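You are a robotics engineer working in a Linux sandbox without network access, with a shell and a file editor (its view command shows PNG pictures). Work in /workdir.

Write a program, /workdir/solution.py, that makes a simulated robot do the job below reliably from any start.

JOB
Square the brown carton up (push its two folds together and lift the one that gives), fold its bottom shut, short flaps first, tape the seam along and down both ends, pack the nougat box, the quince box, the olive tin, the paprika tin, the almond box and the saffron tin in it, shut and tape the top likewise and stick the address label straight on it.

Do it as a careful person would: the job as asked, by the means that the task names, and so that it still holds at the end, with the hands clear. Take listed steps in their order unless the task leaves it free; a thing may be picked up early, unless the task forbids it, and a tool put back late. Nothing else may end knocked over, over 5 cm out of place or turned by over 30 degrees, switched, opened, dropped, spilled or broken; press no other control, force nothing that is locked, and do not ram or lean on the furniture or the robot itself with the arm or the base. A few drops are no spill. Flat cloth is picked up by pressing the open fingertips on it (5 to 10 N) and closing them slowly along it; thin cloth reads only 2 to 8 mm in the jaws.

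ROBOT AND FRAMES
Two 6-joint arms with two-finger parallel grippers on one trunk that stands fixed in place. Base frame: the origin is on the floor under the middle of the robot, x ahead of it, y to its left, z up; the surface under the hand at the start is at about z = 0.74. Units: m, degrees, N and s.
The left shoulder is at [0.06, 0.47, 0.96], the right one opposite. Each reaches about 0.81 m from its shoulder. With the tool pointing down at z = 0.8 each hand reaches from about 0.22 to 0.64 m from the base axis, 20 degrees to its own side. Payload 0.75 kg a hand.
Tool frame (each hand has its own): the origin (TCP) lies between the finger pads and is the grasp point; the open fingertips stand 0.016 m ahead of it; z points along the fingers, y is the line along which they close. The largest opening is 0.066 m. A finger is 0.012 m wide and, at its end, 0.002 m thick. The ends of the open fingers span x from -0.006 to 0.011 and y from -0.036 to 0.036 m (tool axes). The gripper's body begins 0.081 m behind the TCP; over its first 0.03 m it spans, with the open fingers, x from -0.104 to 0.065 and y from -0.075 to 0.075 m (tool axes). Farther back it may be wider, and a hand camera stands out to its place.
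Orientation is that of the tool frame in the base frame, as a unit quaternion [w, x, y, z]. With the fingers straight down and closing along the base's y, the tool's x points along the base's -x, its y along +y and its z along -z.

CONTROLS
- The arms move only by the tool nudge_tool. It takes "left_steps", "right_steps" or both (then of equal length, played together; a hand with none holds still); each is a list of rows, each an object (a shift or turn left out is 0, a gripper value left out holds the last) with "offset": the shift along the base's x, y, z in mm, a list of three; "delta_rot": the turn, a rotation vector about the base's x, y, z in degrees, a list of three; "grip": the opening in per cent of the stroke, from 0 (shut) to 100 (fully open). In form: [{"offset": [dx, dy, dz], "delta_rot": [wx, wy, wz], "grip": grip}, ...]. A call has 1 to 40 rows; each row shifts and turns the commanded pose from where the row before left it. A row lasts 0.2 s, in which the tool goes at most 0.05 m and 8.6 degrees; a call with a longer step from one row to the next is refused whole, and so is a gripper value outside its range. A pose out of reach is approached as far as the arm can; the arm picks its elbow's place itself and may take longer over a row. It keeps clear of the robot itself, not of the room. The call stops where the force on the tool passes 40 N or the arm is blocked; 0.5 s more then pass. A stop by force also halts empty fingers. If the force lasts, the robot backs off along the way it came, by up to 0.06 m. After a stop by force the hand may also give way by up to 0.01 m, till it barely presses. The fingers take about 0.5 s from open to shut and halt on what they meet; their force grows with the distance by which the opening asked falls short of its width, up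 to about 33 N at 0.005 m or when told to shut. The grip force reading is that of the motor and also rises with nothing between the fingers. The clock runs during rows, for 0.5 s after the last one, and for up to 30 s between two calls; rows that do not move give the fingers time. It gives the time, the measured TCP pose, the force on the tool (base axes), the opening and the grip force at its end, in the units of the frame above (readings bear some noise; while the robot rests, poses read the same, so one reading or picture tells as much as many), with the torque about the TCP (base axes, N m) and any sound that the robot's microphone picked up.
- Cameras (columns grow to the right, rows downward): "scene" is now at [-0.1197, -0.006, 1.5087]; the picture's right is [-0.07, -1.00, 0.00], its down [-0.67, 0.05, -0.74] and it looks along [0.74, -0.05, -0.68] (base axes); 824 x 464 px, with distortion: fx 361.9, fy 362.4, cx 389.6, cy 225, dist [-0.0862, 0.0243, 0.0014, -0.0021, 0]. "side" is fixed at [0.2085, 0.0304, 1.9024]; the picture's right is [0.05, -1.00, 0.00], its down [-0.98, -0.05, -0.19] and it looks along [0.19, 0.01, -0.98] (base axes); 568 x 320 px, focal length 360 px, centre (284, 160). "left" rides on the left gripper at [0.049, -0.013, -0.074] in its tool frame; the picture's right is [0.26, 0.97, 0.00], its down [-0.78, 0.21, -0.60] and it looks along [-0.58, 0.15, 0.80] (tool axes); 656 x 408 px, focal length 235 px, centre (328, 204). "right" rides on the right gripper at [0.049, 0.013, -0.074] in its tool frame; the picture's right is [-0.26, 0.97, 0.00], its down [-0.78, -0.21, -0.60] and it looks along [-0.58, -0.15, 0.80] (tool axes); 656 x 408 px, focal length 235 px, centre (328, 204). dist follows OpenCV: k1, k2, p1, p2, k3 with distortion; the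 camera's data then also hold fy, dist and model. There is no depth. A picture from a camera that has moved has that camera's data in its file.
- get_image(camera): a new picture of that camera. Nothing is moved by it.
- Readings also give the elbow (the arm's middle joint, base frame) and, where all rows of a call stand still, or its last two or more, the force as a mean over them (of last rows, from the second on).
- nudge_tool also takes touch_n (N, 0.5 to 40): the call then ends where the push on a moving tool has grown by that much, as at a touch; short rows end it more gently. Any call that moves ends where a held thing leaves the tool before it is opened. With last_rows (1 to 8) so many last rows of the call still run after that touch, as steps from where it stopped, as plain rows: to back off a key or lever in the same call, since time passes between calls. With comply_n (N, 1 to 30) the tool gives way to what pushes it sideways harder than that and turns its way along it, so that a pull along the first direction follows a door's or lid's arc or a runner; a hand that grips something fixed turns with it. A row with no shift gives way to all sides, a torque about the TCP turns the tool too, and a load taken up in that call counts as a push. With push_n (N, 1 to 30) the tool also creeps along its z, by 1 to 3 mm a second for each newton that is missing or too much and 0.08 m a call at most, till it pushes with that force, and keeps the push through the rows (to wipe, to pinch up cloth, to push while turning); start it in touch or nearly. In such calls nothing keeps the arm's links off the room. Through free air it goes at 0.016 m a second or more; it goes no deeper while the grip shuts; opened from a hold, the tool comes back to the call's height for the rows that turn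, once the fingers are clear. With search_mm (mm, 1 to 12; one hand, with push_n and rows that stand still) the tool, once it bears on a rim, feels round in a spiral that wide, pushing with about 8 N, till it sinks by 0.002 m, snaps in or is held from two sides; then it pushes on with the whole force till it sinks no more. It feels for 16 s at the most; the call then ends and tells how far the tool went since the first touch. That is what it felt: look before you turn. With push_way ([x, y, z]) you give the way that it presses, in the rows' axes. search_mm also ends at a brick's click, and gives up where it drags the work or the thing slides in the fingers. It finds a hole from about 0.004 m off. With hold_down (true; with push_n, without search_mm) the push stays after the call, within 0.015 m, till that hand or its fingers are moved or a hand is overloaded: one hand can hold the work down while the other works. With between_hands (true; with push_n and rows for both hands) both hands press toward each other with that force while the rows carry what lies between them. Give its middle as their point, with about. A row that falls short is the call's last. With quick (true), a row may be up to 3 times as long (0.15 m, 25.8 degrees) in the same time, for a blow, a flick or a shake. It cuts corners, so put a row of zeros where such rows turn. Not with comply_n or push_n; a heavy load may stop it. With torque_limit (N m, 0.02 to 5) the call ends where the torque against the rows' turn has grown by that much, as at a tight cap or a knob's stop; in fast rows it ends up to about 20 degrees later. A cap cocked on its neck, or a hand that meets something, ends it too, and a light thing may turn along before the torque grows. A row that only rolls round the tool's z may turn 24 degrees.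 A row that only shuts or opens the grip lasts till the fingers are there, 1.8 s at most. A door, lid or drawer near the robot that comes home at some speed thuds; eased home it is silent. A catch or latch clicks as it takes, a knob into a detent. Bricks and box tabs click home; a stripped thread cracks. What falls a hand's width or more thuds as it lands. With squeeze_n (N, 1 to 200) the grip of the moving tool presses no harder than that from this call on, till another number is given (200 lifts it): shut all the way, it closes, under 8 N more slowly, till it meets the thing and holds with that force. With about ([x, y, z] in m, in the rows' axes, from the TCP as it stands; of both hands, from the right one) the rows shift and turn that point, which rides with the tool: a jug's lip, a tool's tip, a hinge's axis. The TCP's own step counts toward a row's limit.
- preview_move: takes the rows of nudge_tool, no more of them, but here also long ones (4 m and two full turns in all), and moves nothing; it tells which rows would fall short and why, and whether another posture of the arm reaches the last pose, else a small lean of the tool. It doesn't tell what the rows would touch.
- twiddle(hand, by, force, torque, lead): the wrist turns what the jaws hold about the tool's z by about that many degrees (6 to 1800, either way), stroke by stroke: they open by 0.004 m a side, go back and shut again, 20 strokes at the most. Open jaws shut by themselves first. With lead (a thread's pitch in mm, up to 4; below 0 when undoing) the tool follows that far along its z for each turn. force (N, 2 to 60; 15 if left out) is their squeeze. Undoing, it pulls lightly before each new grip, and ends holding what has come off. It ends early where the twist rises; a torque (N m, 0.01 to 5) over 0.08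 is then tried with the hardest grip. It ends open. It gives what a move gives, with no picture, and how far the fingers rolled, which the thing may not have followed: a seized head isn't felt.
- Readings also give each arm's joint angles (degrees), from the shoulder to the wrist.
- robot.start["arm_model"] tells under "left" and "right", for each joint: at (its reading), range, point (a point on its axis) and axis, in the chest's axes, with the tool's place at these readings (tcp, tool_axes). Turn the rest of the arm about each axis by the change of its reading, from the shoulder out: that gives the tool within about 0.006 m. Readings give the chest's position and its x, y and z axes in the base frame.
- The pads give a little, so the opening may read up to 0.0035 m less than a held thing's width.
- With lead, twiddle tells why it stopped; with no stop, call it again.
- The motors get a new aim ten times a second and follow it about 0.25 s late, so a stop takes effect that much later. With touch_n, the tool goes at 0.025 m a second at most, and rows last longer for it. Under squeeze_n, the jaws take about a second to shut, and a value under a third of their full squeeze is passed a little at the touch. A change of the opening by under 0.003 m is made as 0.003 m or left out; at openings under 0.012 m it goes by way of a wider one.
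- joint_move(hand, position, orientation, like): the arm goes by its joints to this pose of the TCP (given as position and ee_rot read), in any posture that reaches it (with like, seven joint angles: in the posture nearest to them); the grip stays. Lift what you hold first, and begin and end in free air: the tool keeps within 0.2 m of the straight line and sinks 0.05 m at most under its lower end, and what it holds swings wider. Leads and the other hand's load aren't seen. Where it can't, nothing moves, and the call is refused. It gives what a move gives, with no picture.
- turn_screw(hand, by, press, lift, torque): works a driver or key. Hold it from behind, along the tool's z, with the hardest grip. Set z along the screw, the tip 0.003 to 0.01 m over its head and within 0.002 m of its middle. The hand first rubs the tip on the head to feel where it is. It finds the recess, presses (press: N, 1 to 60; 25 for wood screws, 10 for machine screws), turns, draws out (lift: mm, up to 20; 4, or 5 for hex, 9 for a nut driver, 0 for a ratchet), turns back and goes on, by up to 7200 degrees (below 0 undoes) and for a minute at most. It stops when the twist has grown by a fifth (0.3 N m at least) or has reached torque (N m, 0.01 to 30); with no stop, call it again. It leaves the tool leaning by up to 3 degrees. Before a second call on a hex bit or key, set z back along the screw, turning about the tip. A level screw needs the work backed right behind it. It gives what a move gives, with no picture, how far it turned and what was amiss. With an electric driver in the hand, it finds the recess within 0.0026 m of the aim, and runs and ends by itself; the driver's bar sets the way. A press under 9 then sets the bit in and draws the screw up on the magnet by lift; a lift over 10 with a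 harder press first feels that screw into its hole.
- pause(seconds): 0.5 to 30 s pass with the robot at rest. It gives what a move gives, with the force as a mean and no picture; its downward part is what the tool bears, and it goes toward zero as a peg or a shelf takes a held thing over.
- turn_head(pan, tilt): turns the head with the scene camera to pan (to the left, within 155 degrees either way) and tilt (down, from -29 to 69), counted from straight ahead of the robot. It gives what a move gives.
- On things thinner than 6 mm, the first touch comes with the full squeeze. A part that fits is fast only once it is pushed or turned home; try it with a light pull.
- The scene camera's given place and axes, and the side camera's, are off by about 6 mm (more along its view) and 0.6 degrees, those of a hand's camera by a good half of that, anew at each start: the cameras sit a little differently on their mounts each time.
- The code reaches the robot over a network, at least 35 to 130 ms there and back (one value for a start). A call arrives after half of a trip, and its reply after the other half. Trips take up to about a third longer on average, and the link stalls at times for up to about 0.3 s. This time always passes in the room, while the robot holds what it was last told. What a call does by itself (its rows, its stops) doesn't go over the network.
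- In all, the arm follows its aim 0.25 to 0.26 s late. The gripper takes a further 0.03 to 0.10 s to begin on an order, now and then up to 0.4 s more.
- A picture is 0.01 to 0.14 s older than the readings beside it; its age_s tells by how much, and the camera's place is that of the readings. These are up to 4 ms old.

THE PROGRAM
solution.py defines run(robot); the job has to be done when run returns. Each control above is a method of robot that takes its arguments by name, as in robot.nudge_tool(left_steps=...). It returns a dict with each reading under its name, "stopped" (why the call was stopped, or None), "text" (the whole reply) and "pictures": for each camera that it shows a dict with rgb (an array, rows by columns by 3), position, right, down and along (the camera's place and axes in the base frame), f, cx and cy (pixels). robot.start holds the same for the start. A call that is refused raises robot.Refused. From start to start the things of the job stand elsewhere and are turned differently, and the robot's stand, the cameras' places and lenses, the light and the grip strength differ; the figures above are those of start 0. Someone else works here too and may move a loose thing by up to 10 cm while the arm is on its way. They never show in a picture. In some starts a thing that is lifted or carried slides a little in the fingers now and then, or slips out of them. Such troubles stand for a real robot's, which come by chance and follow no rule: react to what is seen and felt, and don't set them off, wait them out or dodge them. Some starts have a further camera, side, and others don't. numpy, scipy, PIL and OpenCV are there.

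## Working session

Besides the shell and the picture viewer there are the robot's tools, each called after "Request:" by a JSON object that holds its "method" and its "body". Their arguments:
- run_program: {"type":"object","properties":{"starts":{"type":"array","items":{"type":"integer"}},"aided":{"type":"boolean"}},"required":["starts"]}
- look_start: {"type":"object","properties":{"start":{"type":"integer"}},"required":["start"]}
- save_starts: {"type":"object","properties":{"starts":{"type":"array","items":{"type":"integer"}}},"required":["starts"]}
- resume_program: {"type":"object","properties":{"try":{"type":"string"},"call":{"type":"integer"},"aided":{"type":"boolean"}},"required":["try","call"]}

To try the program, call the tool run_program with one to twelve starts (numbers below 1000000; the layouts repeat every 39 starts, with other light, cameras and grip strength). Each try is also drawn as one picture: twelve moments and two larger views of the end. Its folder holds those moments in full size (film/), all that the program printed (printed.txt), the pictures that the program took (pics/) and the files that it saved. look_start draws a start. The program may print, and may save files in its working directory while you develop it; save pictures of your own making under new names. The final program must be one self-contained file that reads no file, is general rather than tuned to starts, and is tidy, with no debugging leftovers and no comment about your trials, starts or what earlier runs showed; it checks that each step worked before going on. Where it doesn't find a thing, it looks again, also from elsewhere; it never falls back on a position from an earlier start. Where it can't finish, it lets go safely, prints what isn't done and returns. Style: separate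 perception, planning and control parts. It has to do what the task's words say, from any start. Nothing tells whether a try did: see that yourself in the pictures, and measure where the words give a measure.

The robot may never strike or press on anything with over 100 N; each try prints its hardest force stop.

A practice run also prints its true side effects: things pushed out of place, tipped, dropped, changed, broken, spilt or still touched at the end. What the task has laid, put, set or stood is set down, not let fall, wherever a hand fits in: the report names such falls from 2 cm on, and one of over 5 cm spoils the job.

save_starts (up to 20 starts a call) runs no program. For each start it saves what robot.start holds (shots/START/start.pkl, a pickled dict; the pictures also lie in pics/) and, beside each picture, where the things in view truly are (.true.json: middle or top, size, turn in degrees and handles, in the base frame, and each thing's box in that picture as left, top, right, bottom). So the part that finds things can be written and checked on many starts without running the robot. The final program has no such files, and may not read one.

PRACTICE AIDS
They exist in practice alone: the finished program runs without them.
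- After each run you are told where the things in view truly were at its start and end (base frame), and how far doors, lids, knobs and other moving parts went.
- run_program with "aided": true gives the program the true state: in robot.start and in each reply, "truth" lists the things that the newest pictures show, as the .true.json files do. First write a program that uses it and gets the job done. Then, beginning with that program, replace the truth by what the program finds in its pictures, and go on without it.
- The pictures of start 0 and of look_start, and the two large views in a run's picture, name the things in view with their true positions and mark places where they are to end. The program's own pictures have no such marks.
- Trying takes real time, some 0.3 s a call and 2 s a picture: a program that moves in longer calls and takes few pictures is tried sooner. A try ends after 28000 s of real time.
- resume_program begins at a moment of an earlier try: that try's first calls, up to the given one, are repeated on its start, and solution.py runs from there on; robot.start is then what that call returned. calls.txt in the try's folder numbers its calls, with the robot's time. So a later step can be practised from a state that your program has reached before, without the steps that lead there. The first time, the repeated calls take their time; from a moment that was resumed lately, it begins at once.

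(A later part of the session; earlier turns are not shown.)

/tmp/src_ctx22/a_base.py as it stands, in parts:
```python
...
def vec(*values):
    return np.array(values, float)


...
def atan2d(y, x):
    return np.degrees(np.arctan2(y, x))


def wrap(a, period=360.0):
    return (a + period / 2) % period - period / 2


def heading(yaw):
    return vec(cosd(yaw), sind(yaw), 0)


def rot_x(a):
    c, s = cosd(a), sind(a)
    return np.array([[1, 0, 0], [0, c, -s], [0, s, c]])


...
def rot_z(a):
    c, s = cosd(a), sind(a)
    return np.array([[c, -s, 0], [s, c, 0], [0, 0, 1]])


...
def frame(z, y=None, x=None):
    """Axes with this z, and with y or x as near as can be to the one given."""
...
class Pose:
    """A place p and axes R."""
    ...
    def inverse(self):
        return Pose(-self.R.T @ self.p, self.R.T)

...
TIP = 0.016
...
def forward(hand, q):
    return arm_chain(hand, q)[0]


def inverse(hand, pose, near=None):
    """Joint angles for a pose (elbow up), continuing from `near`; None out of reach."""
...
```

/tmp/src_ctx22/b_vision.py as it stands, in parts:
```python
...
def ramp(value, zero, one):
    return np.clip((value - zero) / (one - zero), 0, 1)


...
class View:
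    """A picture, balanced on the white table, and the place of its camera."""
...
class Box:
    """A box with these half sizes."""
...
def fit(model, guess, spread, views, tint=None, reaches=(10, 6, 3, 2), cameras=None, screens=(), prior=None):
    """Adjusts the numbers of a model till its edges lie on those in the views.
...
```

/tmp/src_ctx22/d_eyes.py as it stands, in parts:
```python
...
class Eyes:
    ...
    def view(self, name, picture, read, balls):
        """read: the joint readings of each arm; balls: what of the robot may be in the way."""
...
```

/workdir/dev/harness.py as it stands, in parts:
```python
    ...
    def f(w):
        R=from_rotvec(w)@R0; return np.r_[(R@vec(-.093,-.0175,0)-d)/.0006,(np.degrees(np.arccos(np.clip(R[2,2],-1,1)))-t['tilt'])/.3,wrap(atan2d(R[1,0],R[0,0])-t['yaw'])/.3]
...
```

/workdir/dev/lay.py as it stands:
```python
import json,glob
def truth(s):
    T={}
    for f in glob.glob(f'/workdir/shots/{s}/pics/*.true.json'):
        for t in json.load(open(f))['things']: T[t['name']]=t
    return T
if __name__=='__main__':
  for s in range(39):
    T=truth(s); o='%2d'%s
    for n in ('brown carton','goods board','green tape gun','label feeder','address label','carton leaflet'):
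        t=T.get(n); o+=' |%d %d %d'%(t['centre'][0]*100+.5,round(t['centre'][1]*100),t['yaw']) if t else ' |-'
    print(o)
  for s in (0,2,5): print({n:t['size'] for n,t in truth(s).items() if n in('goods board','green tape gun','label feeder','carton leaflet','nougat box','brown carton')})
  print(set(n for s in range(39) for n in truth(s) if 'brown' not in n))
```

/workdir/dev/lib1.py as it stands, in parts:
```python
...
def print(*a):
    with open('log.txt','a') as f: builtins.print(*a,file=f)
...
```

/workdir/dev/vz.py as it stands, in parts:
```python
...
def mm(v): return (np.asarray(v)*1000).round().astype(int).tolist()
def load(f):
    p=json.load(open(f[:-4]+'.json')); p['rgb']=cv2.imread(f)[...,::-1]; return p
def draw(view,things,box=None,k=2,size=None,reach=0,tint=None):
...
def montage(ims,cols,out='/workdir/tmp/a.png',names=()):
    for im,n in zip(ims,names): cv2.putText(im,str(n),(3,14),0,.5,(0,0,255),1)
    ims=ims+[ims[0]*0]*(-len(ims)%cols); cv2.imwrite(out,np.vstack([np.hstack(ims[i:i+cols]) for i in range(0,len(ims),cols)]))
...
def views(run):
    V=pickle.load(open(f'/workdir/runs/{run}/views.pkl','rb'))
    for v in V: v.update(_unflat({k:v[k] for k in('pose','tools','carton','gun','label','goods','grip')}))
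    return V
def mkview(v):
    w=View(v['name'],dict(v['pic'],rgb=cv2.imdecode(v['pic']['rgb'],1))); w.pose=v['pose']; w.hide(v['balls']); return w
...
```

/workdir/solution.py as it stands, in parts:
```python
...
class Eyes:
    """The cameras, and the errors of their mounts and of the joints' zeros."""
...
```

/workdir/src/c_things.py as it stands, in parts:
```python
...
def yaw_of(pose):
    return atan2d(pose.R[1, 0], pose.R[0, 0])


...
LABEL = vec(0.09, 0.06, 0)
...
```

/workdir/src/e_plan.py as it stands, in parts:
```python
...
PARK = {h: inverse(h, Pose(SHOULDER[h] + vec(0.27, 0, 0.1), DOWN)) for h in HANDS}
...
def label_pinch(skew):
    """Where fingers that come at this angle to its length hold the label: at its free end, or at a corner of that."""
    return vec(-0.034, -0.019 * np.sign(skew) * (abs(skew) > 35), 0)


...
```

View /workdir/tmp/a.png

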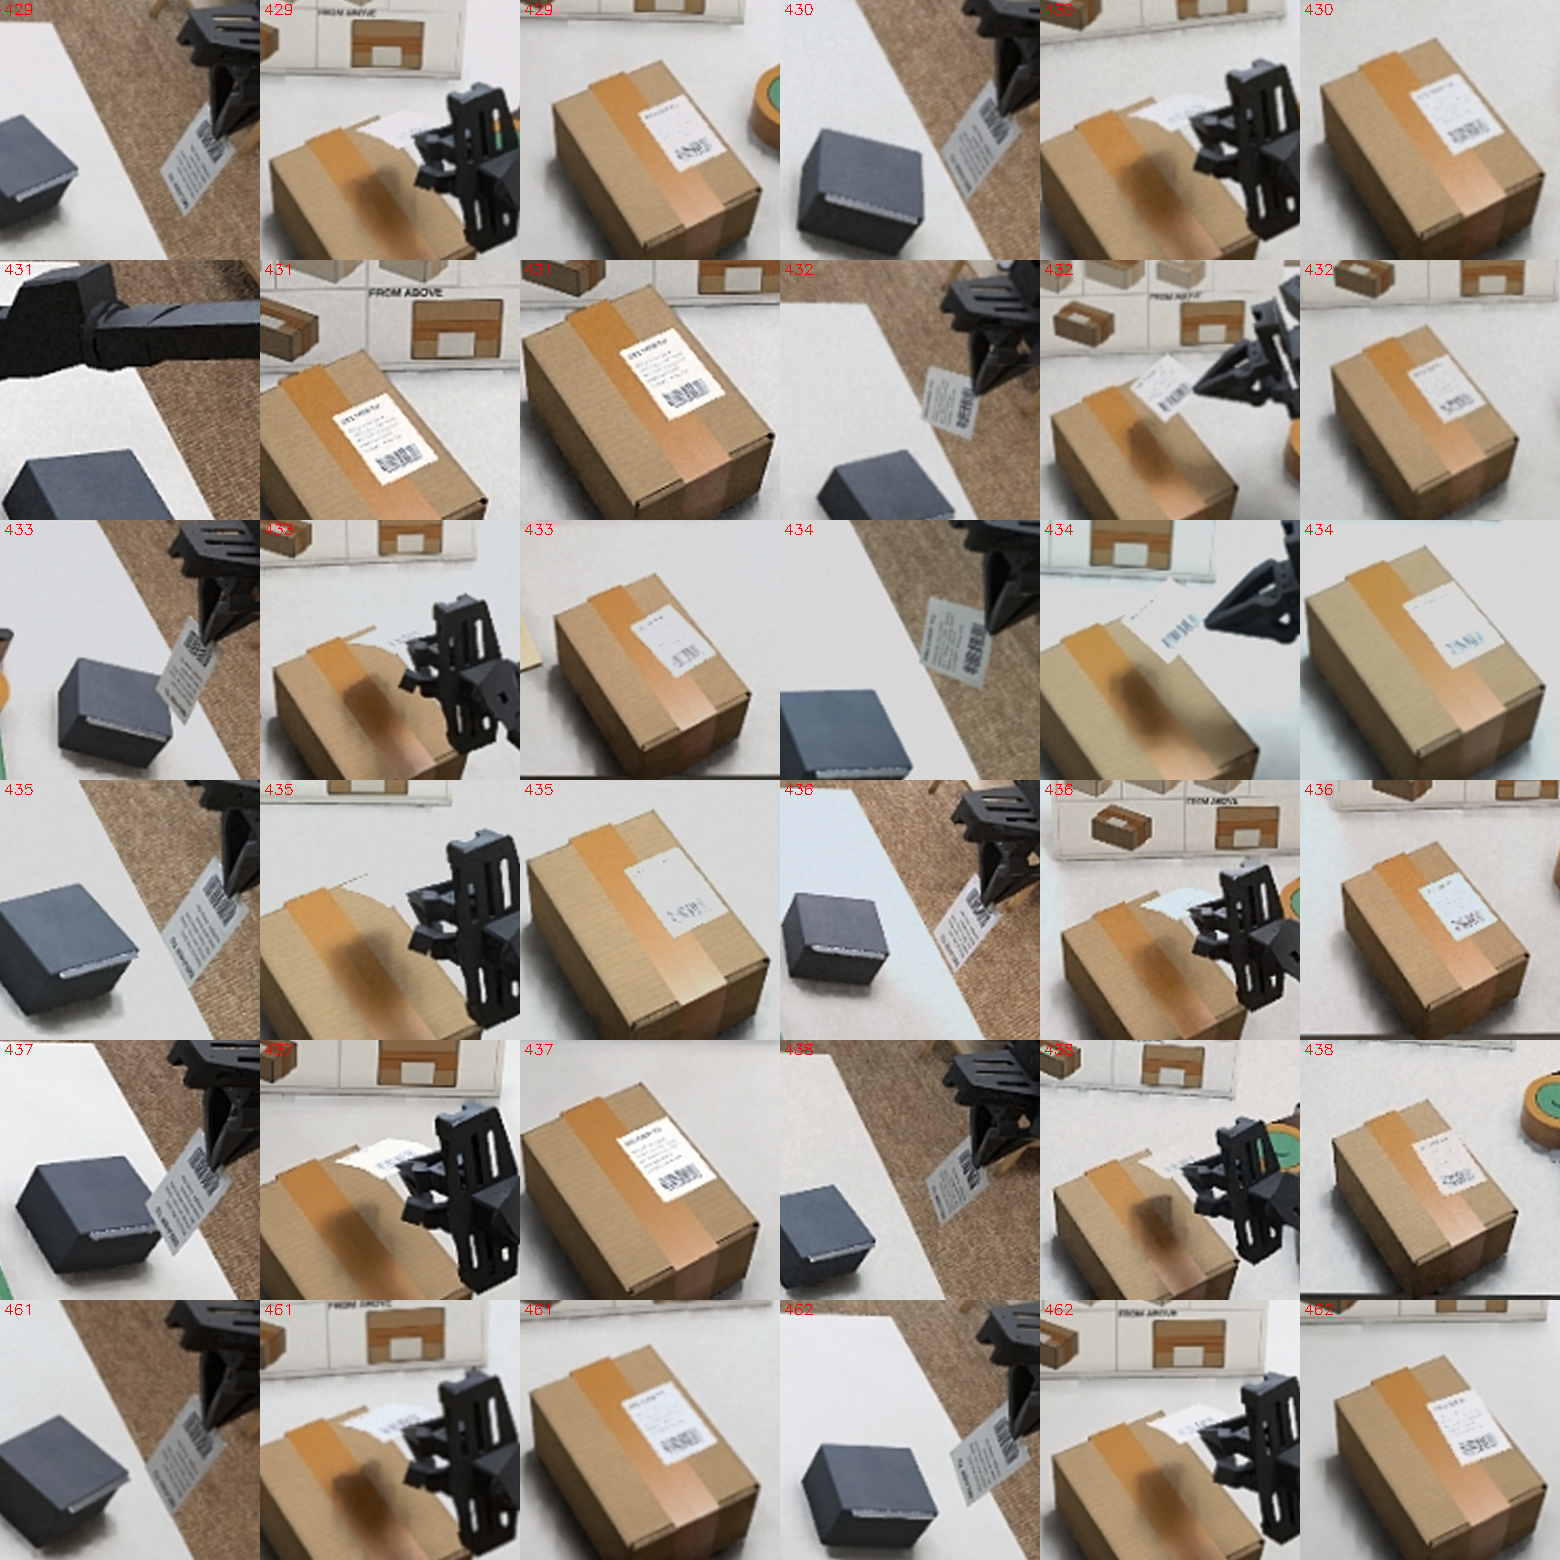

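```bash
cd /workdir && grep -n "^PARK" -A3 src/e_plan.py; sed -n '/^class Room/,/^def /p' src/e_plan.py; cat dev/harness.py; ls runs/127_start411 runs/128_start433; grep -h -i "label" runs/127_start41[12]/log.txt | head
```

```text
6:PARK = {h: inverse(h, Pose(SHOULDER[h] + vec(0.27, 0, 0.1), DOWN)) for h in HANDS}
7-OTHER = {"left": "right", "right": "left"}
8-
9-
class Room:
    """What the arms have to keep clear of: the parts of each thing; and where the tape gun belongs."""

    def __init__(self, things=None):
        self.gun_home = None
        self.things = things or {"table": [block((-1, -2, 0), (2, 2, TABLE))], "platform": [PLATFORM],
                                 "leaflet": [block((0.58, -0.25, TABLE), (0.9, 0.3, 0.95))]}

    def gaps(self, balls, but=()):
        """For each ball, how far it keeps from everything."""
        return np.min([part.distance(balls[:, :3]) for name, parts in self.things.items() if name not in but
                       for part in parts], axis=0) - balls[:, 3]


def between(balls, others):


# ---------------------------------------------------------------- development harness
import builtins, pickle, time, glob, copy, traceback, sys, os
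np.set_printoptions(precision=1, suppress=True, linewidth=200)
def log(*a):
    with open('log.txt','a') as f: builtins.print(*a,file=f)
def mm(v): return (np.asarray(v)*1000).round().astype(int).tolist()
def _panels(th,fl):
    e=vec(cosd(th),0,sind(th)); n=vec(-sind(th),0,cosd(th)); A=vec(-.105,0,.0035); B=vec(.105,0,.0035)
    W={'front':((A+B)/2-Z*.002,Z,.049),'back':((A+B)/2+e*.14+Z*.002,-Z,.049),'left':(A+e*.07+n*.002,-n,.045),'right':(B+e*.07-n*.002,n,.045)}; o={}
    for k,(c,inw,h) in W.items():
        o['brown carton' if k=='front' else f'brown carton {k} wall']=c
        for s,nm in ((-1,'bottom'),(1,'top')):
            nm=f'brown carton {k} {nm} flap'; a=fl.get(nm,0); o[nm]=c+s*Y*h+.035*(s*Y*cosd(a)+inw*sind(a))
    return o
_TH=[0]
def true_carton(T,like,off=0*Z):
    fl={n:t['now'] for n,t in T.items() if 'flap' in n}
    ths=[t['now'] if 'back' not in n else 180-t['now'] for n,t in T.items() if n.endswith('wall')]; th=_TH[0]=ths[0] if ths else _TH[0] or (180-like.corner if like.stance==UPRIGHT else like.corner); P=_panels(th,fl)
    ns=[n for n in P if n in T]
    if len(ns)<3 and like.stance==UPRIGHT and 'brown carton' in T and 'brown carton inside' in T and abs(T['brown carton']['centre'][2]-.79)<.004:
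        f=vec(*T['brown carton']['centre']); d=unit((T['brown carton inside']['top']-f)*(1,1,0)); y=T['brown carton']['yaw']; w=cross(Z,heading(y)); y+=180*(w@d<0)
        c=Carton(*(f+cross(Z,heading(y))*.072+off)[:2],y,180-th if ths else like.corner,UPRIGHT,[fl.get(f'brown carton {k} top flap',np.nan) for k in ('right','back','left','front')]).facing(like.yaw)
        c.seen=~np.isnan(c.flaps); c.flaps=np.where(c.seen,c.flaps,like.flaps); c.odd=False; return c
    if len(ns)<3: return None
    A=np.array([P[n] for n in ns]); B=np.array([T[n]['centre'] for n in ns]); R=Rotation.align_vectors(B-B.mean(0),A-A.mean(0))[0].as_matrix(); K=Pose(B.mean(0)-R@A.mean(0),R)
    m=K@(vec(0,0,.0035)+.07*vec(cosd(th),0,sind(th)))+off; yaw=atan2d(R[1,0],R[0,0])
    if abs(R[2,1])<.7: c=Carton(*m[:2],like.yaw+wrap(yaw-like.yaw),th,LYING,like.flaps*0); c.odd=abs(R[2,2])<.99; return c
    up=R[2,1]>0; end='top' if up else 'bottom'; order=('right','front','left','back') if up else ('right','back','left','front')
    c=Carton(*m[:2],yaw,180-th if up else th,UPRIGHT if up else ON_FLAPS,[fl.get(f'brown carton {k} {end} flap',np.nan) for k in order]).facing(like.yaw)
    c.seen=~np.isnan(c.flaps); c.flaps=np.where(c.seen,c.flaps,like.flaps); c.odd=abs(R[2,1])<.995 or abs(m[2]-c.middle[2])>.004; return c
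def true_gun(t,off=0*Z):
    from scipy.optimize import least_squares
    c=np.array(t['centre'])+off; d=np.array(t['handles'][0])+off-c; way=unit(d*(1,1,0)); p=atan2d(d[2],norm(d[:2]))+10.7
    nose,up=-way*cosd(p)-Z*sind(p),Z*cosd(p)-way*sind(p); R0=np.column_stack([nose,up,cross(nose,up)]) if t['tilt']>45 else rot_z(t['yaw'])
    def f(w):
        R=from_rotvec(w)@R0; return np.r_[(R@vec(-.093,-.0175,0)-d)/.0006,(np.degrees(np.arccos(np.clip(R[2,2],-1,1)))-t['tilt'])/.3,wrap(atan2d(R[1,0],R[0,0])-t['yaw'])/.3]
    R=from_rotvec(least_squares(f,np.zeros(3)+.01).x)@R0; return Pose(c-R@GUN_CENTRE,R)
def gs(g,c): d=g.p-c.top; return 'al %d sd %d up %d p %.0f roll %.0f yaw %.0f'%(*mm([-d@c.u,d@c.w,d[2]]),atan2d(-g.R[2,0],g.R[2,1]),np.degrees(np.arcsin(g.R[2,2])),np.degrees(np.arcsin(-g.R[:,2]@c.u)))
def grip_error(g,tool): e=(tool@GUN_GRIP.inverse()).inverse()@g; return 'shift %s turn %s'%(mm(e@GUN_GRIP.p-GUN_GRIP.p),to_rotvec(e.R).round())
def cs(c): return '%s %s y%.0f c%.1f %s'%(c.stance[:2],mm(c.middle[:2]),c.yaw,c.corner,c.flaps.round().astype(int).tolist() if c.stance!=LYING else '')+(' ODD' if getattr(c,'odd',0) else '')
def _flat(o):
    if isinstance(o,(Pose,Box,Carton,Arm,Room,Eyes)): return ('@',type(o).__name__,_flat(o.__dict__))
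    if isinstance(o,dict): return {k:_flat(v) for k,v in o.items()}
    if isinstance(o,list): return [_flat(v) for v in o]
    return copy.deepcopy(o)
def _unflat(o):
    if isinstance(o,tuple) and o and isinstance(o[0],str) and o[0]=='@': x=object.__new__(globals()[o[1]]); x.__dict__.update(_unflat(o[2])); return x
    if isinstance(o,dict): return {k:_unflat(v) for k,v in o.items()}
    if isinstance(o,list): return [_unflat(v) for v in o]
    return o
class Spy:
    def __init__(s,robot): s.r=robot; s.start=robot.start; s.Refused=robot.Refused; s.T={}; s.n=0; s.t=robot.start.get('time_s',0)
    def __getattr__(s,name):
        def call(**k):
            r=getattr(s.r,name)(**k); s.n+=1; s.t=r.get('time_s',s.t); s.last=r
            if name=='get_image': s.T={t['name']:t for t in r.get('truth') or []}
            odd=[k[:60] for k in r if 'reach' in k]
            if r.get('stopped') or odd or r.get('sound'): log('  !%d t%d'%(s.n,s.t),sys._getframe(1).f_code.co_name,(r.get('stopped') or '')[:75],*odd,r.get('sound') or '',r.get('left_ft_force'),r.get('right_ft_force'))
            return r
        return call
class DevJob(Job):
    def __init__(s,robot):
        if 'left_position' not in robot.start: robot.start=robot.pause(seconds=.5)
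        spy=Spy(robot); s.V=[]; s.snaps={}; s.off=0*Z; s.done=0
        if RESUME:
            C=[(_unflat(pickle.load(open(f'/workdir/runs/{r}/snaps.pkl','rb'))[n]),n) for r,n in (RESUME if isinstance(RESUME,list) else [RESUME])]; s.robot=spy; s.body=Body(spy)
            snap,spy.n=min(C,key=lambda c:abs(c[0].get('t',0)-spy.t)*.1*('t' in c[0])+sum(norm(c[0]['arms'][h].q-s.body.arms[h].q) for h in HANDS)); s.taken=dict.fromkeys(HANDS); s.piles=dict(EMPTY); s.__dict__.update(snap); s.room.gun_home=snap.get('gun_home') or s.room.gun_home; s.gun_found=snap.get('gun_found') or s.room.gun_home
            s.body.arms=s.arms; s.body.left,s.body.right=s.arms['left'],s.arms['right']; s.body.take(robot.start)
        else: Job.__init__(s,spy)
    def snap(s,name):
        s.t=s.robot.t
        s.snaps[s.robot.n]=_flat({k:v for k,v in s.__dict__.items() if k not in('robot','body','V','W','snaps','overview','taken')}); log('== %s call %d t%d'%(name,s.robot.n,s.robot.t))
    def look(s,name='scene',hiding=HANDS):
        v=Job.look(s,name,hiding); s.seen=s.robot.T; s.W=getattr(s,'W',[])[-3:]+[v]
        s.V.append(dict(name=name,n=s.robot.n,by=[sys._getframe(i).f_code.co_name for i in range(1,5)],pic=dict(v.picture,rgb=cv2.imencode('.png',v.picture['rgb'])[1]),T=s.robot.T,off=s.off,
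            **_flat(dict(pose=v.pose,balls=np.concatenate([s.balls(h) for h in hiding]),tools={h:a.pose for h,a in s.arms.items()},carton=s.carton,gun=s.gun,label=s.label,goods=s.goods,grip=getattr(s,'grip',None)))))
        return v
    def say(s,*hs): log('  t%d'%s.robot.t,sys._getframe(2).f_code.co_name,*[f"{h[0]}:{mm(s.arms[h].pose.p)} sh{mm(s.arms[h].shortfall)} F{s.arms[h].force.round().astype(int).tolist()} w{s.arms[h].opening*1000:.1f}" for h in hs])
    def work(s,strokes,*a,**k):
        ok=Job.work(s,strokes,*a,**k)
        if getattr(s,'P',None) is not None: s.P.append(' '.join('%d/%d'%tuple(mm([(t-s.carton.middle)@s.carton.u,t[2]-TABLE])) for t in (s.arms[h].pose@vec(BACK_EDGE,0,TIP) for h in HANDS))+';')
        if getattr(s,'K',None) is not None: s.K.append('%.1f/%d'%(s.body.right.overload,1000*s.body.right.shortfall@s.carton.w))
        if VERBOSE>3: s.look(); c=true_carton(s.seen,s.carton,s.off); log('  now',s.robot.n,c and cs(c))
        if VERBOSE>2: s.say(*strokes)
        return ok
    def hold(s,t):
        Job.hold(s,t)
        if VERBOSE>1: s.say(*HANDS); s.look(); c=true_carton(s.seen,s.carton,s.off); log('  held',c and cs(c))
    def pop_open(s,h):
        s.P=[]; r=Job.pop_open(s,h)
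        if r: c=true_carton(s.seen,s.carton,s.off); log("  POP FAILED",h,r,cs(s.carton),'->',c and cs(c),*s.P)
        s.P=None; return r
    def overbend(s,t):
        if getattr(s,'P',None): c=true_carton(s.seen,s.carton,s.off); log("  POP",c and round(c.corner),*s.P[:-1])
        s.P=None; Job.overbend(s,t)
    def find_the_rest(s,view):
        t=[t for t in (true_carton(v['T'],s.carton) for v in s.V[-8:]) if t]; t=t and t[-1]
        if t: s.off=(s.carton.middle-t.middle)*(1,1,0); log('flat',cs(s.carton),'true',cs(t),'zero',s.eyes.zero('left'),s.eyes.zero('right'))
        Job.find_the_rest(s,view)
    def judge(s,old,what):
        t=true_carton(s.seen,s.carton.with_flaps(dict(enumerate(old.flaps))),s.off) if s.seen else None; c=s.carton
        if t is None: log('  %s %d ?'%(what,s.robot.n),cs(c)); return None
        bad=norm(t.middle-c.middle)>.005 or abs(t.yaw-c.yaw)>3 or abs(t.corner-c.corner)>3.5 or np.abs(t.flaps-c.flaps).max()>12
        if bad or VERBOSE or t.odd or norm(t.middle-old.middle)>.012: log('  %s %d'%(what,s.robot.n),cs(t),*(['!!VISION',cs(c)] if bad else ['d',mm((c.middle-t.middle)[:2]),'%.1f %.1f'%(c.yaw-t.yaw,c.corner-t.corner)]))
        if bad and TRUTH: s.note_carton(t); return norm(t.middle-old.middle)
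    def see_carton(s,*a,**k):
        old=s.carton; t0=time.process_time()
        try: r=Job.see_carton(s,*a,**k)
        except Failure:
            if not (TRUTH and s.seen): raise
            log('  !!LOST'); r=0
        s.V[-1]['args']=(a,k); r2=s.judge(old,sys._getframe(1).f_code.co_name)
        return r if r2 is None else r2
    def see_gun_in_hand(s,*a):
        try: Job.see_gun_in_hand(s,*a)
        finally:
            t=s.seen.get('green tape gun'); arm=s.arms['right']; g=arm.pose@s.grip.inverse(); t=t and true_gun(t,s.off)
            if VERBOSE>1 or t and norm(t.p-g.p)>.008 or sys.exc_info()[0]: log('   gun %d'%s.robot.n,gs(g,s.carton),'| true',t and gs(t,s.carton),t and grip_error(t,arm.pose),'w%.1f'%(arm.opening*1000),sys.exc_info()[1] or '')
    def roll(s,leg,lead=0,**k):
        Job.roll(s,leg,lead,**k)
        if leg=='onto the far end': s.L.append('%.0f:%.1f'%(lead*1000,(s.t6-s.arms['right'].twist)/(cross((s.arms['right'].pose@s.grip.inverse()).p-s.arms['right'].pose.p,-s.carton.u)@s.arms['right'].pose.R[:,2])))
        if leg=="up the far end": log('   far',*s.L,'w%.1f'%(s.arms['right'].opening*1000))
        if VERBOSE>1 and lead: log('   ',leg,'lead %.1f t6 %.2f'%(lead*1000,s.arms['right'].twist),gs(s.arms['right'].pose@s.grip.inverse(),s.carton))
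        if VERBOSE>2 and lead:
            s.look(); t=s.seen.get('green tape gun'); c=true_carton(s.seen,s.carton,s.off); log('      true',t and gs(true_gun(t,s.off),c or s.carton),c and cs(c))
    def press_on(s,*a):
        if VERBOSE>1: log('    free t6 %.2f'%s.arms['right'].twist)
        s.L=[]; s.t6=s.arms['right'].twist
        return Job.press_on(s,*a)
    def keep_abreast(s,strokes):
        s.K=[]; r=Job.keep_abreast(s,strokes); log('   abreast',s.robot.n,list(strokes)[-1][0]*(len(strokes)==1),*s.K,'z',*[mm(s.arms[h].shortfall[2]) for h in HANDS]); s.K=None; return r
    def span_long_flaps(s):
        r=Job.span_long_flaps(s); m=s.arms['left'].pose.p-spanning(s.carton)[-1][0].p; t=true_carton(s.seen,s.carton,s.off)
        log('   span',r,mm([m@s.carton.w,m[2]]),t and 'c%.1f %d %d'%(t.corner,*t.flaps[[1,3]])); return r
    def lift_gun_off(s): log('   lift off',s.robot.n,sys.exc_info()[1]); Job.lift_gun_off(s)
    def is_taped(s):
        n=len(s.V); r=Job.is_taped(s); c=s.carton; o=[]; P=np.linspace(.032,.096,5)
        for w in s.W[-min(3,len(s.V)-n-1):]:
            o+=[w.name[0]]+mm([tape_on_lid(c,w,(-.016,0,.016)),tape_on_end(c,w,NEAR)] if w.name=='scene' else [tape_on_lid(c,w,-P)] if w.name=='right' else [tape_on_lid(c,w,P),tape_on_end(c,w,FAR)])
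        w=s.W[-1]; log('  taped',r,s.robot.n,*o)
        return r
    def find_dropped(s,n):
        r=Job.find_dropped(s,n); t=s.seen.get(n); b=s.goods[n]
        log('  dropped',s.robot.n,n,r,mm(2*b.half),mm(b.pose.p),'true',t and (mm(t['centre']+s.off),t['tilt'])); return r
    def see_which(s,*a): r=Job.see_which(s,*a); s.judge(a[0],'which'); return r
    def see_lying_carton(s): old=s.carton; Job.see_lying_carton(s); s.judge(old,'lying')
    def check(s,name,centre,yaw,period):
        t=getattr(s,'seen',{}).get(name)
        if not t: return None
        d=centre-t['centre']-s.off; a=wrap(yaw-t['yaw'],period); bad=norm(d[:2])>.007 or abs(a)>6
        if s.done and (bad and (norm(d[:2])>.007 or t['tilt']<45) or VERBOSE) or norm(d[:2])>.02: log('  %s %d'%(name,s.robot.n),'!!VISION' if bad else '',mm(d),round(a),'tilt',t['tilt'])
        return (np.array(t['centre'])+s.off,yaw-a) if bad and TRUTH else None
    def note_gun(s,g):
        if sys._getframe(1).f_code.co_name!='put_gun_down':
            t=s.check('green tape gun',g@GUN_CENTRE,yaw_of(g),360)
            if t: g=lying_gun((*t[0][:2],t[1]))
        Job.note_gun(s,g)
    def note_feeder(s,p):
        t=s.check('address label',p[0].pose.p,yaw_of(p[0].pose)-90,180); Job.note_feeder(s,feeder_parts((*t[0][:2],t[1]+90)) if t else p)
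    def note_goods(s,n,b):
        t=s.check(n,b.pose.p,yaw_of(b.pose),180); Job.note_goods(s,n,Box(Pose(t[0],rot_z(t[1])),b.half) if t else b)
def run(robot):
    job=DevJob(robot); t0=time.process_time()
    try:
        steps=job.steps()
        while job.done<min(len(steps),UNTIL):
            job.snap(steps[job.done][0]); steps[job.done][1](); job.done+=1
        job.snap('end')
    except Exception: log(traceback.format_exc(limit=-4).replace('^','').replace('~','')); job.let_go()
    finally:
        log('cpu %d'%(time.process_time()-t0)); pickle.dump(job.V,open('views.pkl','wb')); pickle.dump(job.snaps,open('snaps.pkl','wb'))
runs/127_start411:
calls.txt
film
film.png
log.txt
pics
printed.txt
snaps.pkl
solution.py
views.pkl

runs/128_start433:
calls.txt
film
film.png
pics
printed.txt
solution.py
== sticking the label on call 537 t1077
  address label 539 !!VISION [-8, 1, 1] -1 tilt 0
  address label 541 !!VISION [-8, 0, 2] -1 tilt 0
== sticking the label on call 546 t1076
  address label 552 !!VISION [-8, 0, 0] 0 tilt 0
```

```bash
cd /workdir && cat > tmp/l2.py <<'E'
from vz import *
def held_label(tool,side,x):
    skew,px,py,bend,twist=x[:5]
    tips=tool@Pose(Z*TIP+Y*x[5],rot_x(bend)@rot_z(twist))
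    return [Box(tips@Pose(vec(px,py,0),frame(heading(skew),y=side*Z)).inverse(),LABEL/2)]
def paper(view): return np.float32(ramp(view.saturation,.22,.14)*ramp(view.value,.35,.5))
def find(view,tool,side,skew,sp=.004):
    model=lambda x:held_label(tool,side,x)
    G=[vec(skew+d,*label_pinch(skew)[:2],0,0,0) for d in (0,-12,12)]
    return max((fit(model,g,(10,sp,sp,4,2,sp/2),[view],None,(8,5,3,2)) for g in G),key=lambda r:r[1])
ims=[];names=[]
for run in sorted(glob.glob('runs/12[07]_*')):
    V=views(run[5:]); I=[i for i,v in enumerate(V) if v['by'][0]=='take_label']
    if not I: continue
    v=V[I[-1]]; p=V[I[-1]-1]; t=p['tools']['right']; side=np.sign(t.R[2,1]); skew=wrap(atan2d(t.R[1,2],t.R[0,2])-yaw_of(v['label'].pose))
    T=V[-1]['T']; E=[w['T'] for w in V[I[-1]+1:] if 'address label' in w['T'] and 'brown carton' in w['T']][-1]
    err=wrap(E['address label']['yaw']-E['brown carton']['yaw']-90,180)
    used=skew*(.95 if abs(skew)>35 else .4)
    w=mkview(v); x,b=find(w,v['tools']['right'],side,used)
    print(run[5:],side,'skew %.0f used %.1f seen %.1f pred %.1f true %.1f'%(skew,used,x[0],used-x[0],err),mm(x[1:3]),x[3:5].round(),'%.2f'%b, v['T'].get('address label',{}).get('tilt'))
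    ims.append(draw(w,[held_label(v['tools']['right'],side,x)],size=(200,200))); names.append(run[-3:])
TR={429:0,430:0,432:-1,433:6,434:0,435:1,436:0,437:0,438:-5,461:0,462:-5}
for s,err in TR.items():
    d='runs/128_start%d'%s; K=lambda f:int(f.split('/')[-1].split('_')[0])
    F=sorted(glob.glob(d+'/pics/*_scene.png'),key=K); w=View('scene',load(F[-3])); tool=forward('right',PARK['right'])
    used=70 if s in(432,434) else 0
    R=[(find(w,tool,side,used,.008),side) for side in(1,-1)]; (x,b),side=max(R,key=lambda r:r[0][1]) if used else R[1]
    print(s,side,'seen %.1f true %.1f'%(x[0],err),mm(x[1:3]),x[3:5].round(),'%.2f'%b)
    ims.append(draw(w,[held_label(tool,side,x)],size=(200,200))); names.append(s)
montage(ims,8,names=names)
E
export PYTHONPATH=dev:tmp:$PYTHONPATH OMP_NUM_THREADS=1; python3 tmp/l2.py
```

```text
120_start400 1.0 skew -0 used -0.1 seen -3.7 pred 3.6 true 0.0 [-37, -1] [-3.  0.] 0.97 90
120_start401 1.0 skew 0 used 0.1 seen -0.6 pred 0.8 true 0.0 [-35, -2] [-0.  0.] 0.92 91
120_start403 1.0 skew 0 used 0.1 seen 0.1 pred -0.0 true 1.0 [-35, -3] [ 1. -0.] 0.92 91
120_start405 -1.0 skew 0 used 0.1 seen 2.1 pred -2.0 true -2.0 [-37, 4] [-2.  0.] 1.00 90
120_start406 -1.0 skew -1 used -0.2 seen 1.2 pred -1.4 true 0.0 [-37, 5] [-1. -0.] 1.00 90
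120_start407 1.0 skew -0 used -0.0 seen -0.3 pred 0.3 true -1.0 [-35, -2] [-0. -0.] 1.00 91
120_start408 1.0 skew -0 used -0.1 seen -2.8 pred 2.7 true -1.0 [-37, -4] [-2.  0.] 0.97 90
120_start409 1.0 skew -0 used -0.1 seen -0.7 pred 0.6 true 0.0 [-34, -2] [ 1. -0.] 1.00 91
120_start410 1.0 skew 1 used 0.2 seen -0.7 pred 0.9 true -2.0 [-35, 3] [ 0. -0.] 1.00 92
127_start404 -1.0 skew 0 used 0.0 seen -0.5 pred 0.6 true -1.0 [-35, -2] [-2. -0.] 1.00 91
127_start411 1.0 skew 0 used 0.0 seen 1.0 pred -1.0 true -1.0 [-33, -1] [ 1. -0.] 0.94 90
127_start412 1.0 skew 0 used 0.2 seen 1.7 pred -1.5 true -2.0 [-33, 4] [0. 0.] 1.00 91
127_start413 1.0 skew -0 used -0.1 seen -3.5 pred 3.5 true 0.0 [-35, 1] [-3.  0.] 1.00 90
127_start414 1.0 skew 0 used 0.0 seen -1.0 pred 1.0 true 0.0 [-33, -1] [-1. -0.] 0.96 89
127_start415 -1.0 skew -1 used -0.3 seen 1.6 pred -1.9 true -1.0 [-37, 2] [-2. -0.] 1.00 90
127_start416 1.0 skew 0 used 0.1 seen 1.2 pred -1.0 true 0.0 [-34, 2] [2. 0.] 0.97 91
127_start417 1.0 skew 0 used 0.0 seen -1.2 pred 1.2 true -1.0 [-36, 1] [-2. -0.] 1.00 90
127_start418 1.0 skew 0 used 0.1 seen -5.7 pred 5.7 true -1.0 [-34, 0] [-1.  0.] 0.86 89
127_start419 1.0 skew 0 used 0.2 seen -0.5 pred 0.7 true 0.0 [-33, 4] [ 1. -0.] 1.00 91
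127_start420 1.0 skew -1 used -0.2 seen -1.0 pred 0.7 true -1.0 [-34, 0] [-1. -0.] 0.96 90
127_start421 1.0 skew -0 used -0.1 seen 0.2 pred -0.3 true 0.0 [-33, -1] [ 2. -0.] 0.96 91
429 -1 seen 1.7 true 0.0 [-38, 13] [1. 0.] 0.97
430 -1 seen 2.2 true 0.0 [-28, 0] [-0. -0.] 0.91
432 1 seen 57.7 true -1.0 [-35, -29] [-1. -0.] 0.85
433 -1 seen 12.2 true 6.0 [-34, -1] [ 1. -0.] 0.83
434 1 seen 59.1 true 0.0 [-45, -13] [-1. -1.] 0.86
435 -1 seen -1.0 true 1.0 [-27, -1] [ 2. -0.] 0.86
436 -1 seen 1.4 true 0.0 [-33, 2] [-1. -0.] 0.92
437 -1 seen 1.0 true 0.0 [-41, -2] [-2. -1.] 0.86
438 -1 seen -9.0 true -5.0 [-38, -2] [-0. -0.] 0.88
461 -1 seen 0.1 true 0.0 [-44, -2] [-0. -0.] 0.88
462 -1 seen 4.0 true -5.0 [-30, 7] [ 3. -0.] 0.43
```

View /workdir/tmp/a.png

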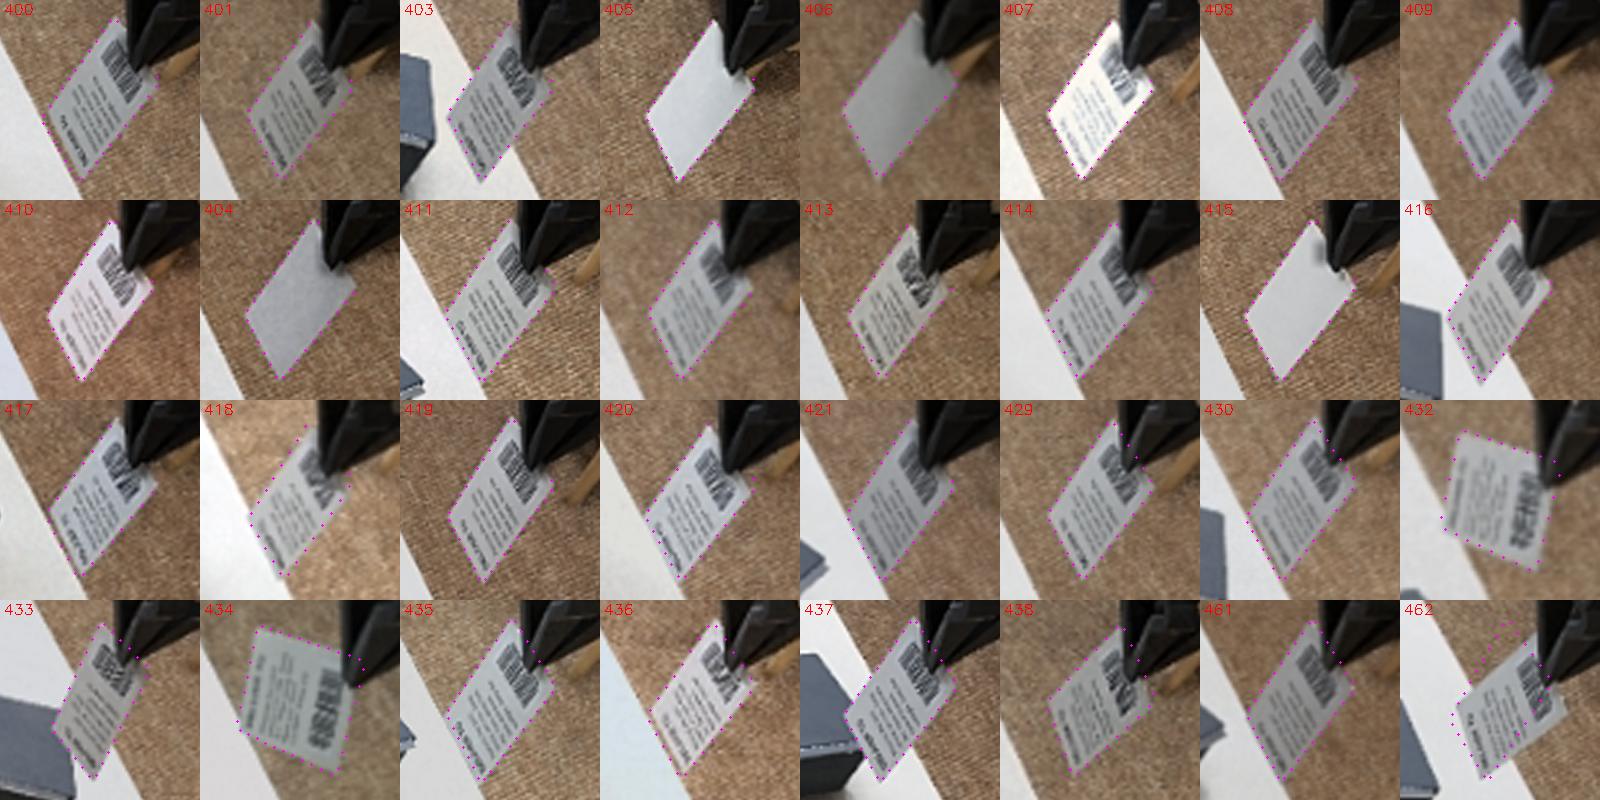

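```bash
cd /workdir && cat > tmp/l3.py <<'E'
from vz import *
st=pickle.load(open('shots/0/start.pkl','rb')); E=Eyes(st)
Y0={429:-65,430:-110,431:-83,432:-75,433:-108,434:-87,435:-72,436:-98,437:-81,438:-74,461:-60,462:-92}
for s,y in Y0.items():
    d='runs/128_start%d'%s; K=lambda f:int(f.split('/')[-1].split('_')[0])
    F=sorted(glob.glob(d+'/pics/*_right.png'),key=K); w=View('right',load(F[-1])); t=w.told@E.mounts['right'].inverse()
    print(s,np.sign(t.R[2,1]),round(wrap(atan2d(t.R[1,2],t.R[0,2])-y-90)),round(np.degrees(np.arcsin(-t.R[2,2]))))
for run in sorted(glob.glob('runs/1[012]?_*/views.pkl')+glob.glob('runs/09?_*/views.pkl')):
    try: V=views(run[5:-10])
    except Exception: continue
    I=[i for i,v in enumerate(V) if v['by'][0]=='take_label']
    if not I: continue
    v=V[I[-1]]; p=V[I[-1]-1]; t=p['tools']['right']; side=np.sign(t.R[2,1]); skew=wrap(atan2d(t.R[1,2],t.R[0,2])-yaw_of(v['label'].pose))
    E=[w['T'] for w in V[I[-1]+1:] if 'address label' in w['T'] and 'brown carton' in w['T']]
    if not E: continue
    E=E[-1]; err=wrap(E['address label']['yaw']-E['brown carton']['yaw']-90,180)
    if abs(skew)>5 or abs(err)>2: print(run[5:-10],side,round(skew),round(np.degrees(np.arcsin(-t.R[2,2]))),err,v['T'].get('address label'),[l.strip()[:60] for l in open(run[:-9]+'solution.py') if 'skew *=' in l])
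E
export PYTHONPATH=dev:tmp:$PYTHONPATH OMP_NUM_THREADS=1; python3 tmp/l3.py | cut -c1-300
```

```text
429 1.0 -3 35
430 1.0 3 35
431 -1.0 28 74
432 1.0 61 32
433 1.0 -15 36
434 1.0 65 39
435 1.0 1 36
436 1.0 2 26
437 1.0 -2 35
438 1.0 16 39
461 1.0 0 36
462 1.0 11 38
105_start122 1.0 14 45 16.0 {'name': 'address label', 'centre': [0.341, -0.472, 1.004], 'size': [0.06, 0.09, 0.0], 'yaw': 0.0, 'tilt': 91, 'foot_top_z': [0.956, 1.052]} []
```

```bash
cd /workdir && export PYTHONPATH=dev:tmp:$PYTHONPATH OMP_NUM_THREADS=1; sed -i 's/(10,sp,sp,4,2,sp\/2)/(15,sp,sp,.5,.5,sp\/2)/; s/if used else R\[1\]/if used else R[0]/; s/for d in (0,-12,12)/for d in (0,-10,10,-20,20)/' tmp/l2.py; python3 tmp/l2.py; sed -n '/^def inverse/,/^def flip/p' src/a_base.py >/dev/null; sed -n '/^def find_held_gun/,/^def /p' src/c_things.py
```

```text
120_start400 1.0 skew -0 used -0.1 seen -0.6 pred 0.5 true 0.0 [-36, -1] [-0. -0.] 0.77 90
120_start401 1.0 skew 0 used 0.1 seen -0.6 pred 0.8 true 0.0 [-35, -2] [-0.  0.] 0.92 91
120_start403 1.0 skew 0 used 0.1 seen -1.1 pred 1.2 true 1.0 [-35, -2] [0. 0.] 0.92 91
120_start405 -1.0 skew 0 used 0.1 seen 0.6 pred -0.5 true -2.0 [-38, 4] [-0.  0.] 1.00 90
120_start406 -1.0 skew -1 used -0.2 seen 0.9 pred -1.1 true 0.0 [-37, 5] [-0. -0.] 1.00 90
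120_start407 1.0 skew -0 used -0.0 seen -0.3 pred 0.3 true -1.0 [-35, -2] [-0. -0.] 1.00 91
120_start408 1.0 skew -0 used -0.1 seen -1.3 pred 1.3 true -1.0 [-38, -4] [-0.  0.] 0.90 90
120_start409 1.0 skew -0 used -0.1 seen -1.4 pred 1.3 true 0.0 [-34, -2] [ 0. -0.] 1.00 91
120_start410 1.0 skew 1 used 0.2 seen -1.0 pred 1.2 true -2.0 [-35, 3] [ 0. -0.] 1.00 92
127_start404 -1.0 skew 0 used 0.0 seen -1.8 pred 1.8 true -1.0 [-35, -2] [-0. -0.] 1.00 91
127_start411 1.0 skew 0 used 0.0 seen -0.1 pred 0.1 true -1.0 [-32, -2] [ 0. -0.] 0.86 90
127_start412 1.0 skew 0 used 0.2 seen 1.6 pred -1.4 true -2.0 [-33, 4] [0. 0.] 1.00 91
127_start413 1.0 skew -0 used -0.1 seen 0.1 pred -0.1 true 0.0 [-36, 0] [-0.  0.] 0.91 90
127_start414 1.0 skew 0 used 0.0 seen 0.2 pred -0.2 true 0.0 [-34, -1] [-0. -0.] 0.96 89
127_start415 -1.0 skew -1 used -0.3 seen 0.2 pred -0.5 true -1.0 [-38, 1] [-0. -0.] 1.00 90
127_start416 1.0 skew 0 used 0.1 seen -1.2 pred 1.3 true 0.0 [-33, 2] [0. 0.] 0.94 91
127_start417 1.0 skew 0 used 0.0 seen 0.6 pred -0.6 true -1.0 [-36, 1] [-0. -0.] 1.00 90
127_start418 1.0 skew 0 used 0.1 seen -4.6 pred 4.7 true -1.0 [-35, 0] [-0.  0.] 0.91 89
127_start419 1.0 skew 0 used 0.2 seen -1.7 pred 1.9 true 0.0 [-32, 4] [ 0. -0.] 1.00 91
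127_start420 1.0 skew -1 used -0.2 seen -0.0 pred -0.2 true -1.0 [-34, 0] [-0. -0.] 0.96 90
127_start421 1.0 skew -0 used -0.1 seen -1.3 pred 1.2 true 0.0 [-32, -1] [ 0. -0.] 0.96 91
429 1 seen -2.5 true 0.0 [-38, -12] [0. 0.] 0.93
430 1 seen -1.2 true 0.0 [-28, 0] [-0. -0.] 0.91
432 1 seen 56.5 true -1.0 [-36, -28] [-0. -0.] 0.85
433 1 seen -13.2 true 6.0 [-34, 1] [ 0. -0.] 0.87
434 1 seen 58.8 true 0.0 [-45, -13] [-0. -0.] 0.85
435 1 seen -0.5 true 1.0 [-27, 1] [ 0. -0.] 0.78
436 1 seen -1.4 true 0.0 [-34, -2] [-0.  0.] 0.92
437 1 seen 0.4 true 0.0 [-41, 1] [-0. -0.] 0.86
438 1 seen 9.8 true -5.0 [-38, 1] [ 0. -0.] 0.88
461 1 seen -1.0 true 0.0 [-44, 2] [-0. -0.] 0.88
462 1 seen -32.2 true -5.0 [-31, 1] [ 0. -0.] 0.38
def find_held_gun(gun, held_at, view, screens):
    """The gun, which may have slid and twisted about this point of its handle, and how sure that is."""
    def slid(x):
        return gun @ Pose(held_at + x[:3], from_rotvec(x[3:])) @ Pose(-held_at, np.eye(3))

    def model(x):
        return held_gun_parts(slid(x))

    gauge, outline = edge_gauge(view, 1.0), Outline(model(np.zeros(6)), view, screens=screens)
    if len(outline.uv) < 30:
        return gun, 0
    small = [(slide, 0, rise, -lever * skew, twist, lever) for slide in np.arange(-0.008, 0.013, 0.004) for rise in (-0.003, 0, 0.003)
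             for twist in np.arange(-9, 9.1, 1.5) for lever in np.arange(-6, 6.1, 1.5) for skew in (0, 1)]
    large = [(slide, 0, rise, 0, twist, lever) for slide in np.arange(-0.008, 0.029, 0.006) for rise in np.arange(-0.039, 0.01, 0.004)
             for twist in np.arange(-25, 25.1, 2) for lever in (-2, 1)]
    slips, points = np.array(small + large), gun.inverse() @ outline.points - held_at
    turns = Rotation.from_rotvec(slips[:, 3:], degrees=True).as_matrix()
    places = gun @ (points @ turns.transpose(0, 2, 1) + held_at + slips[:, None, :3])
    scores, handle = gauge(outline, places), outline.rim & (outline.index == 1)
    if handle.sum() > 3:
        green, uv, out = gun_green(view), view.project(places[:, handle]), outline.normal[handle] * 2
        scores = scores + 0.3 * (sample(green, uv - out) - sample(green, uv + out)).mean(1)
    best = (scores - np.minimum(0.02 * ((slips / (0.004, 1, 0.003, 6, 4, 3)) ** 2).sum(1), 0.15)).argmax()
    x, _ = fit(model, slips[best], (0.003, 0.001, 0.002, 1.5, 2, 2), [view], None, (2, 2), screens=screens)
    return slid(x), scores[best]


def gapes(carton, view):
```

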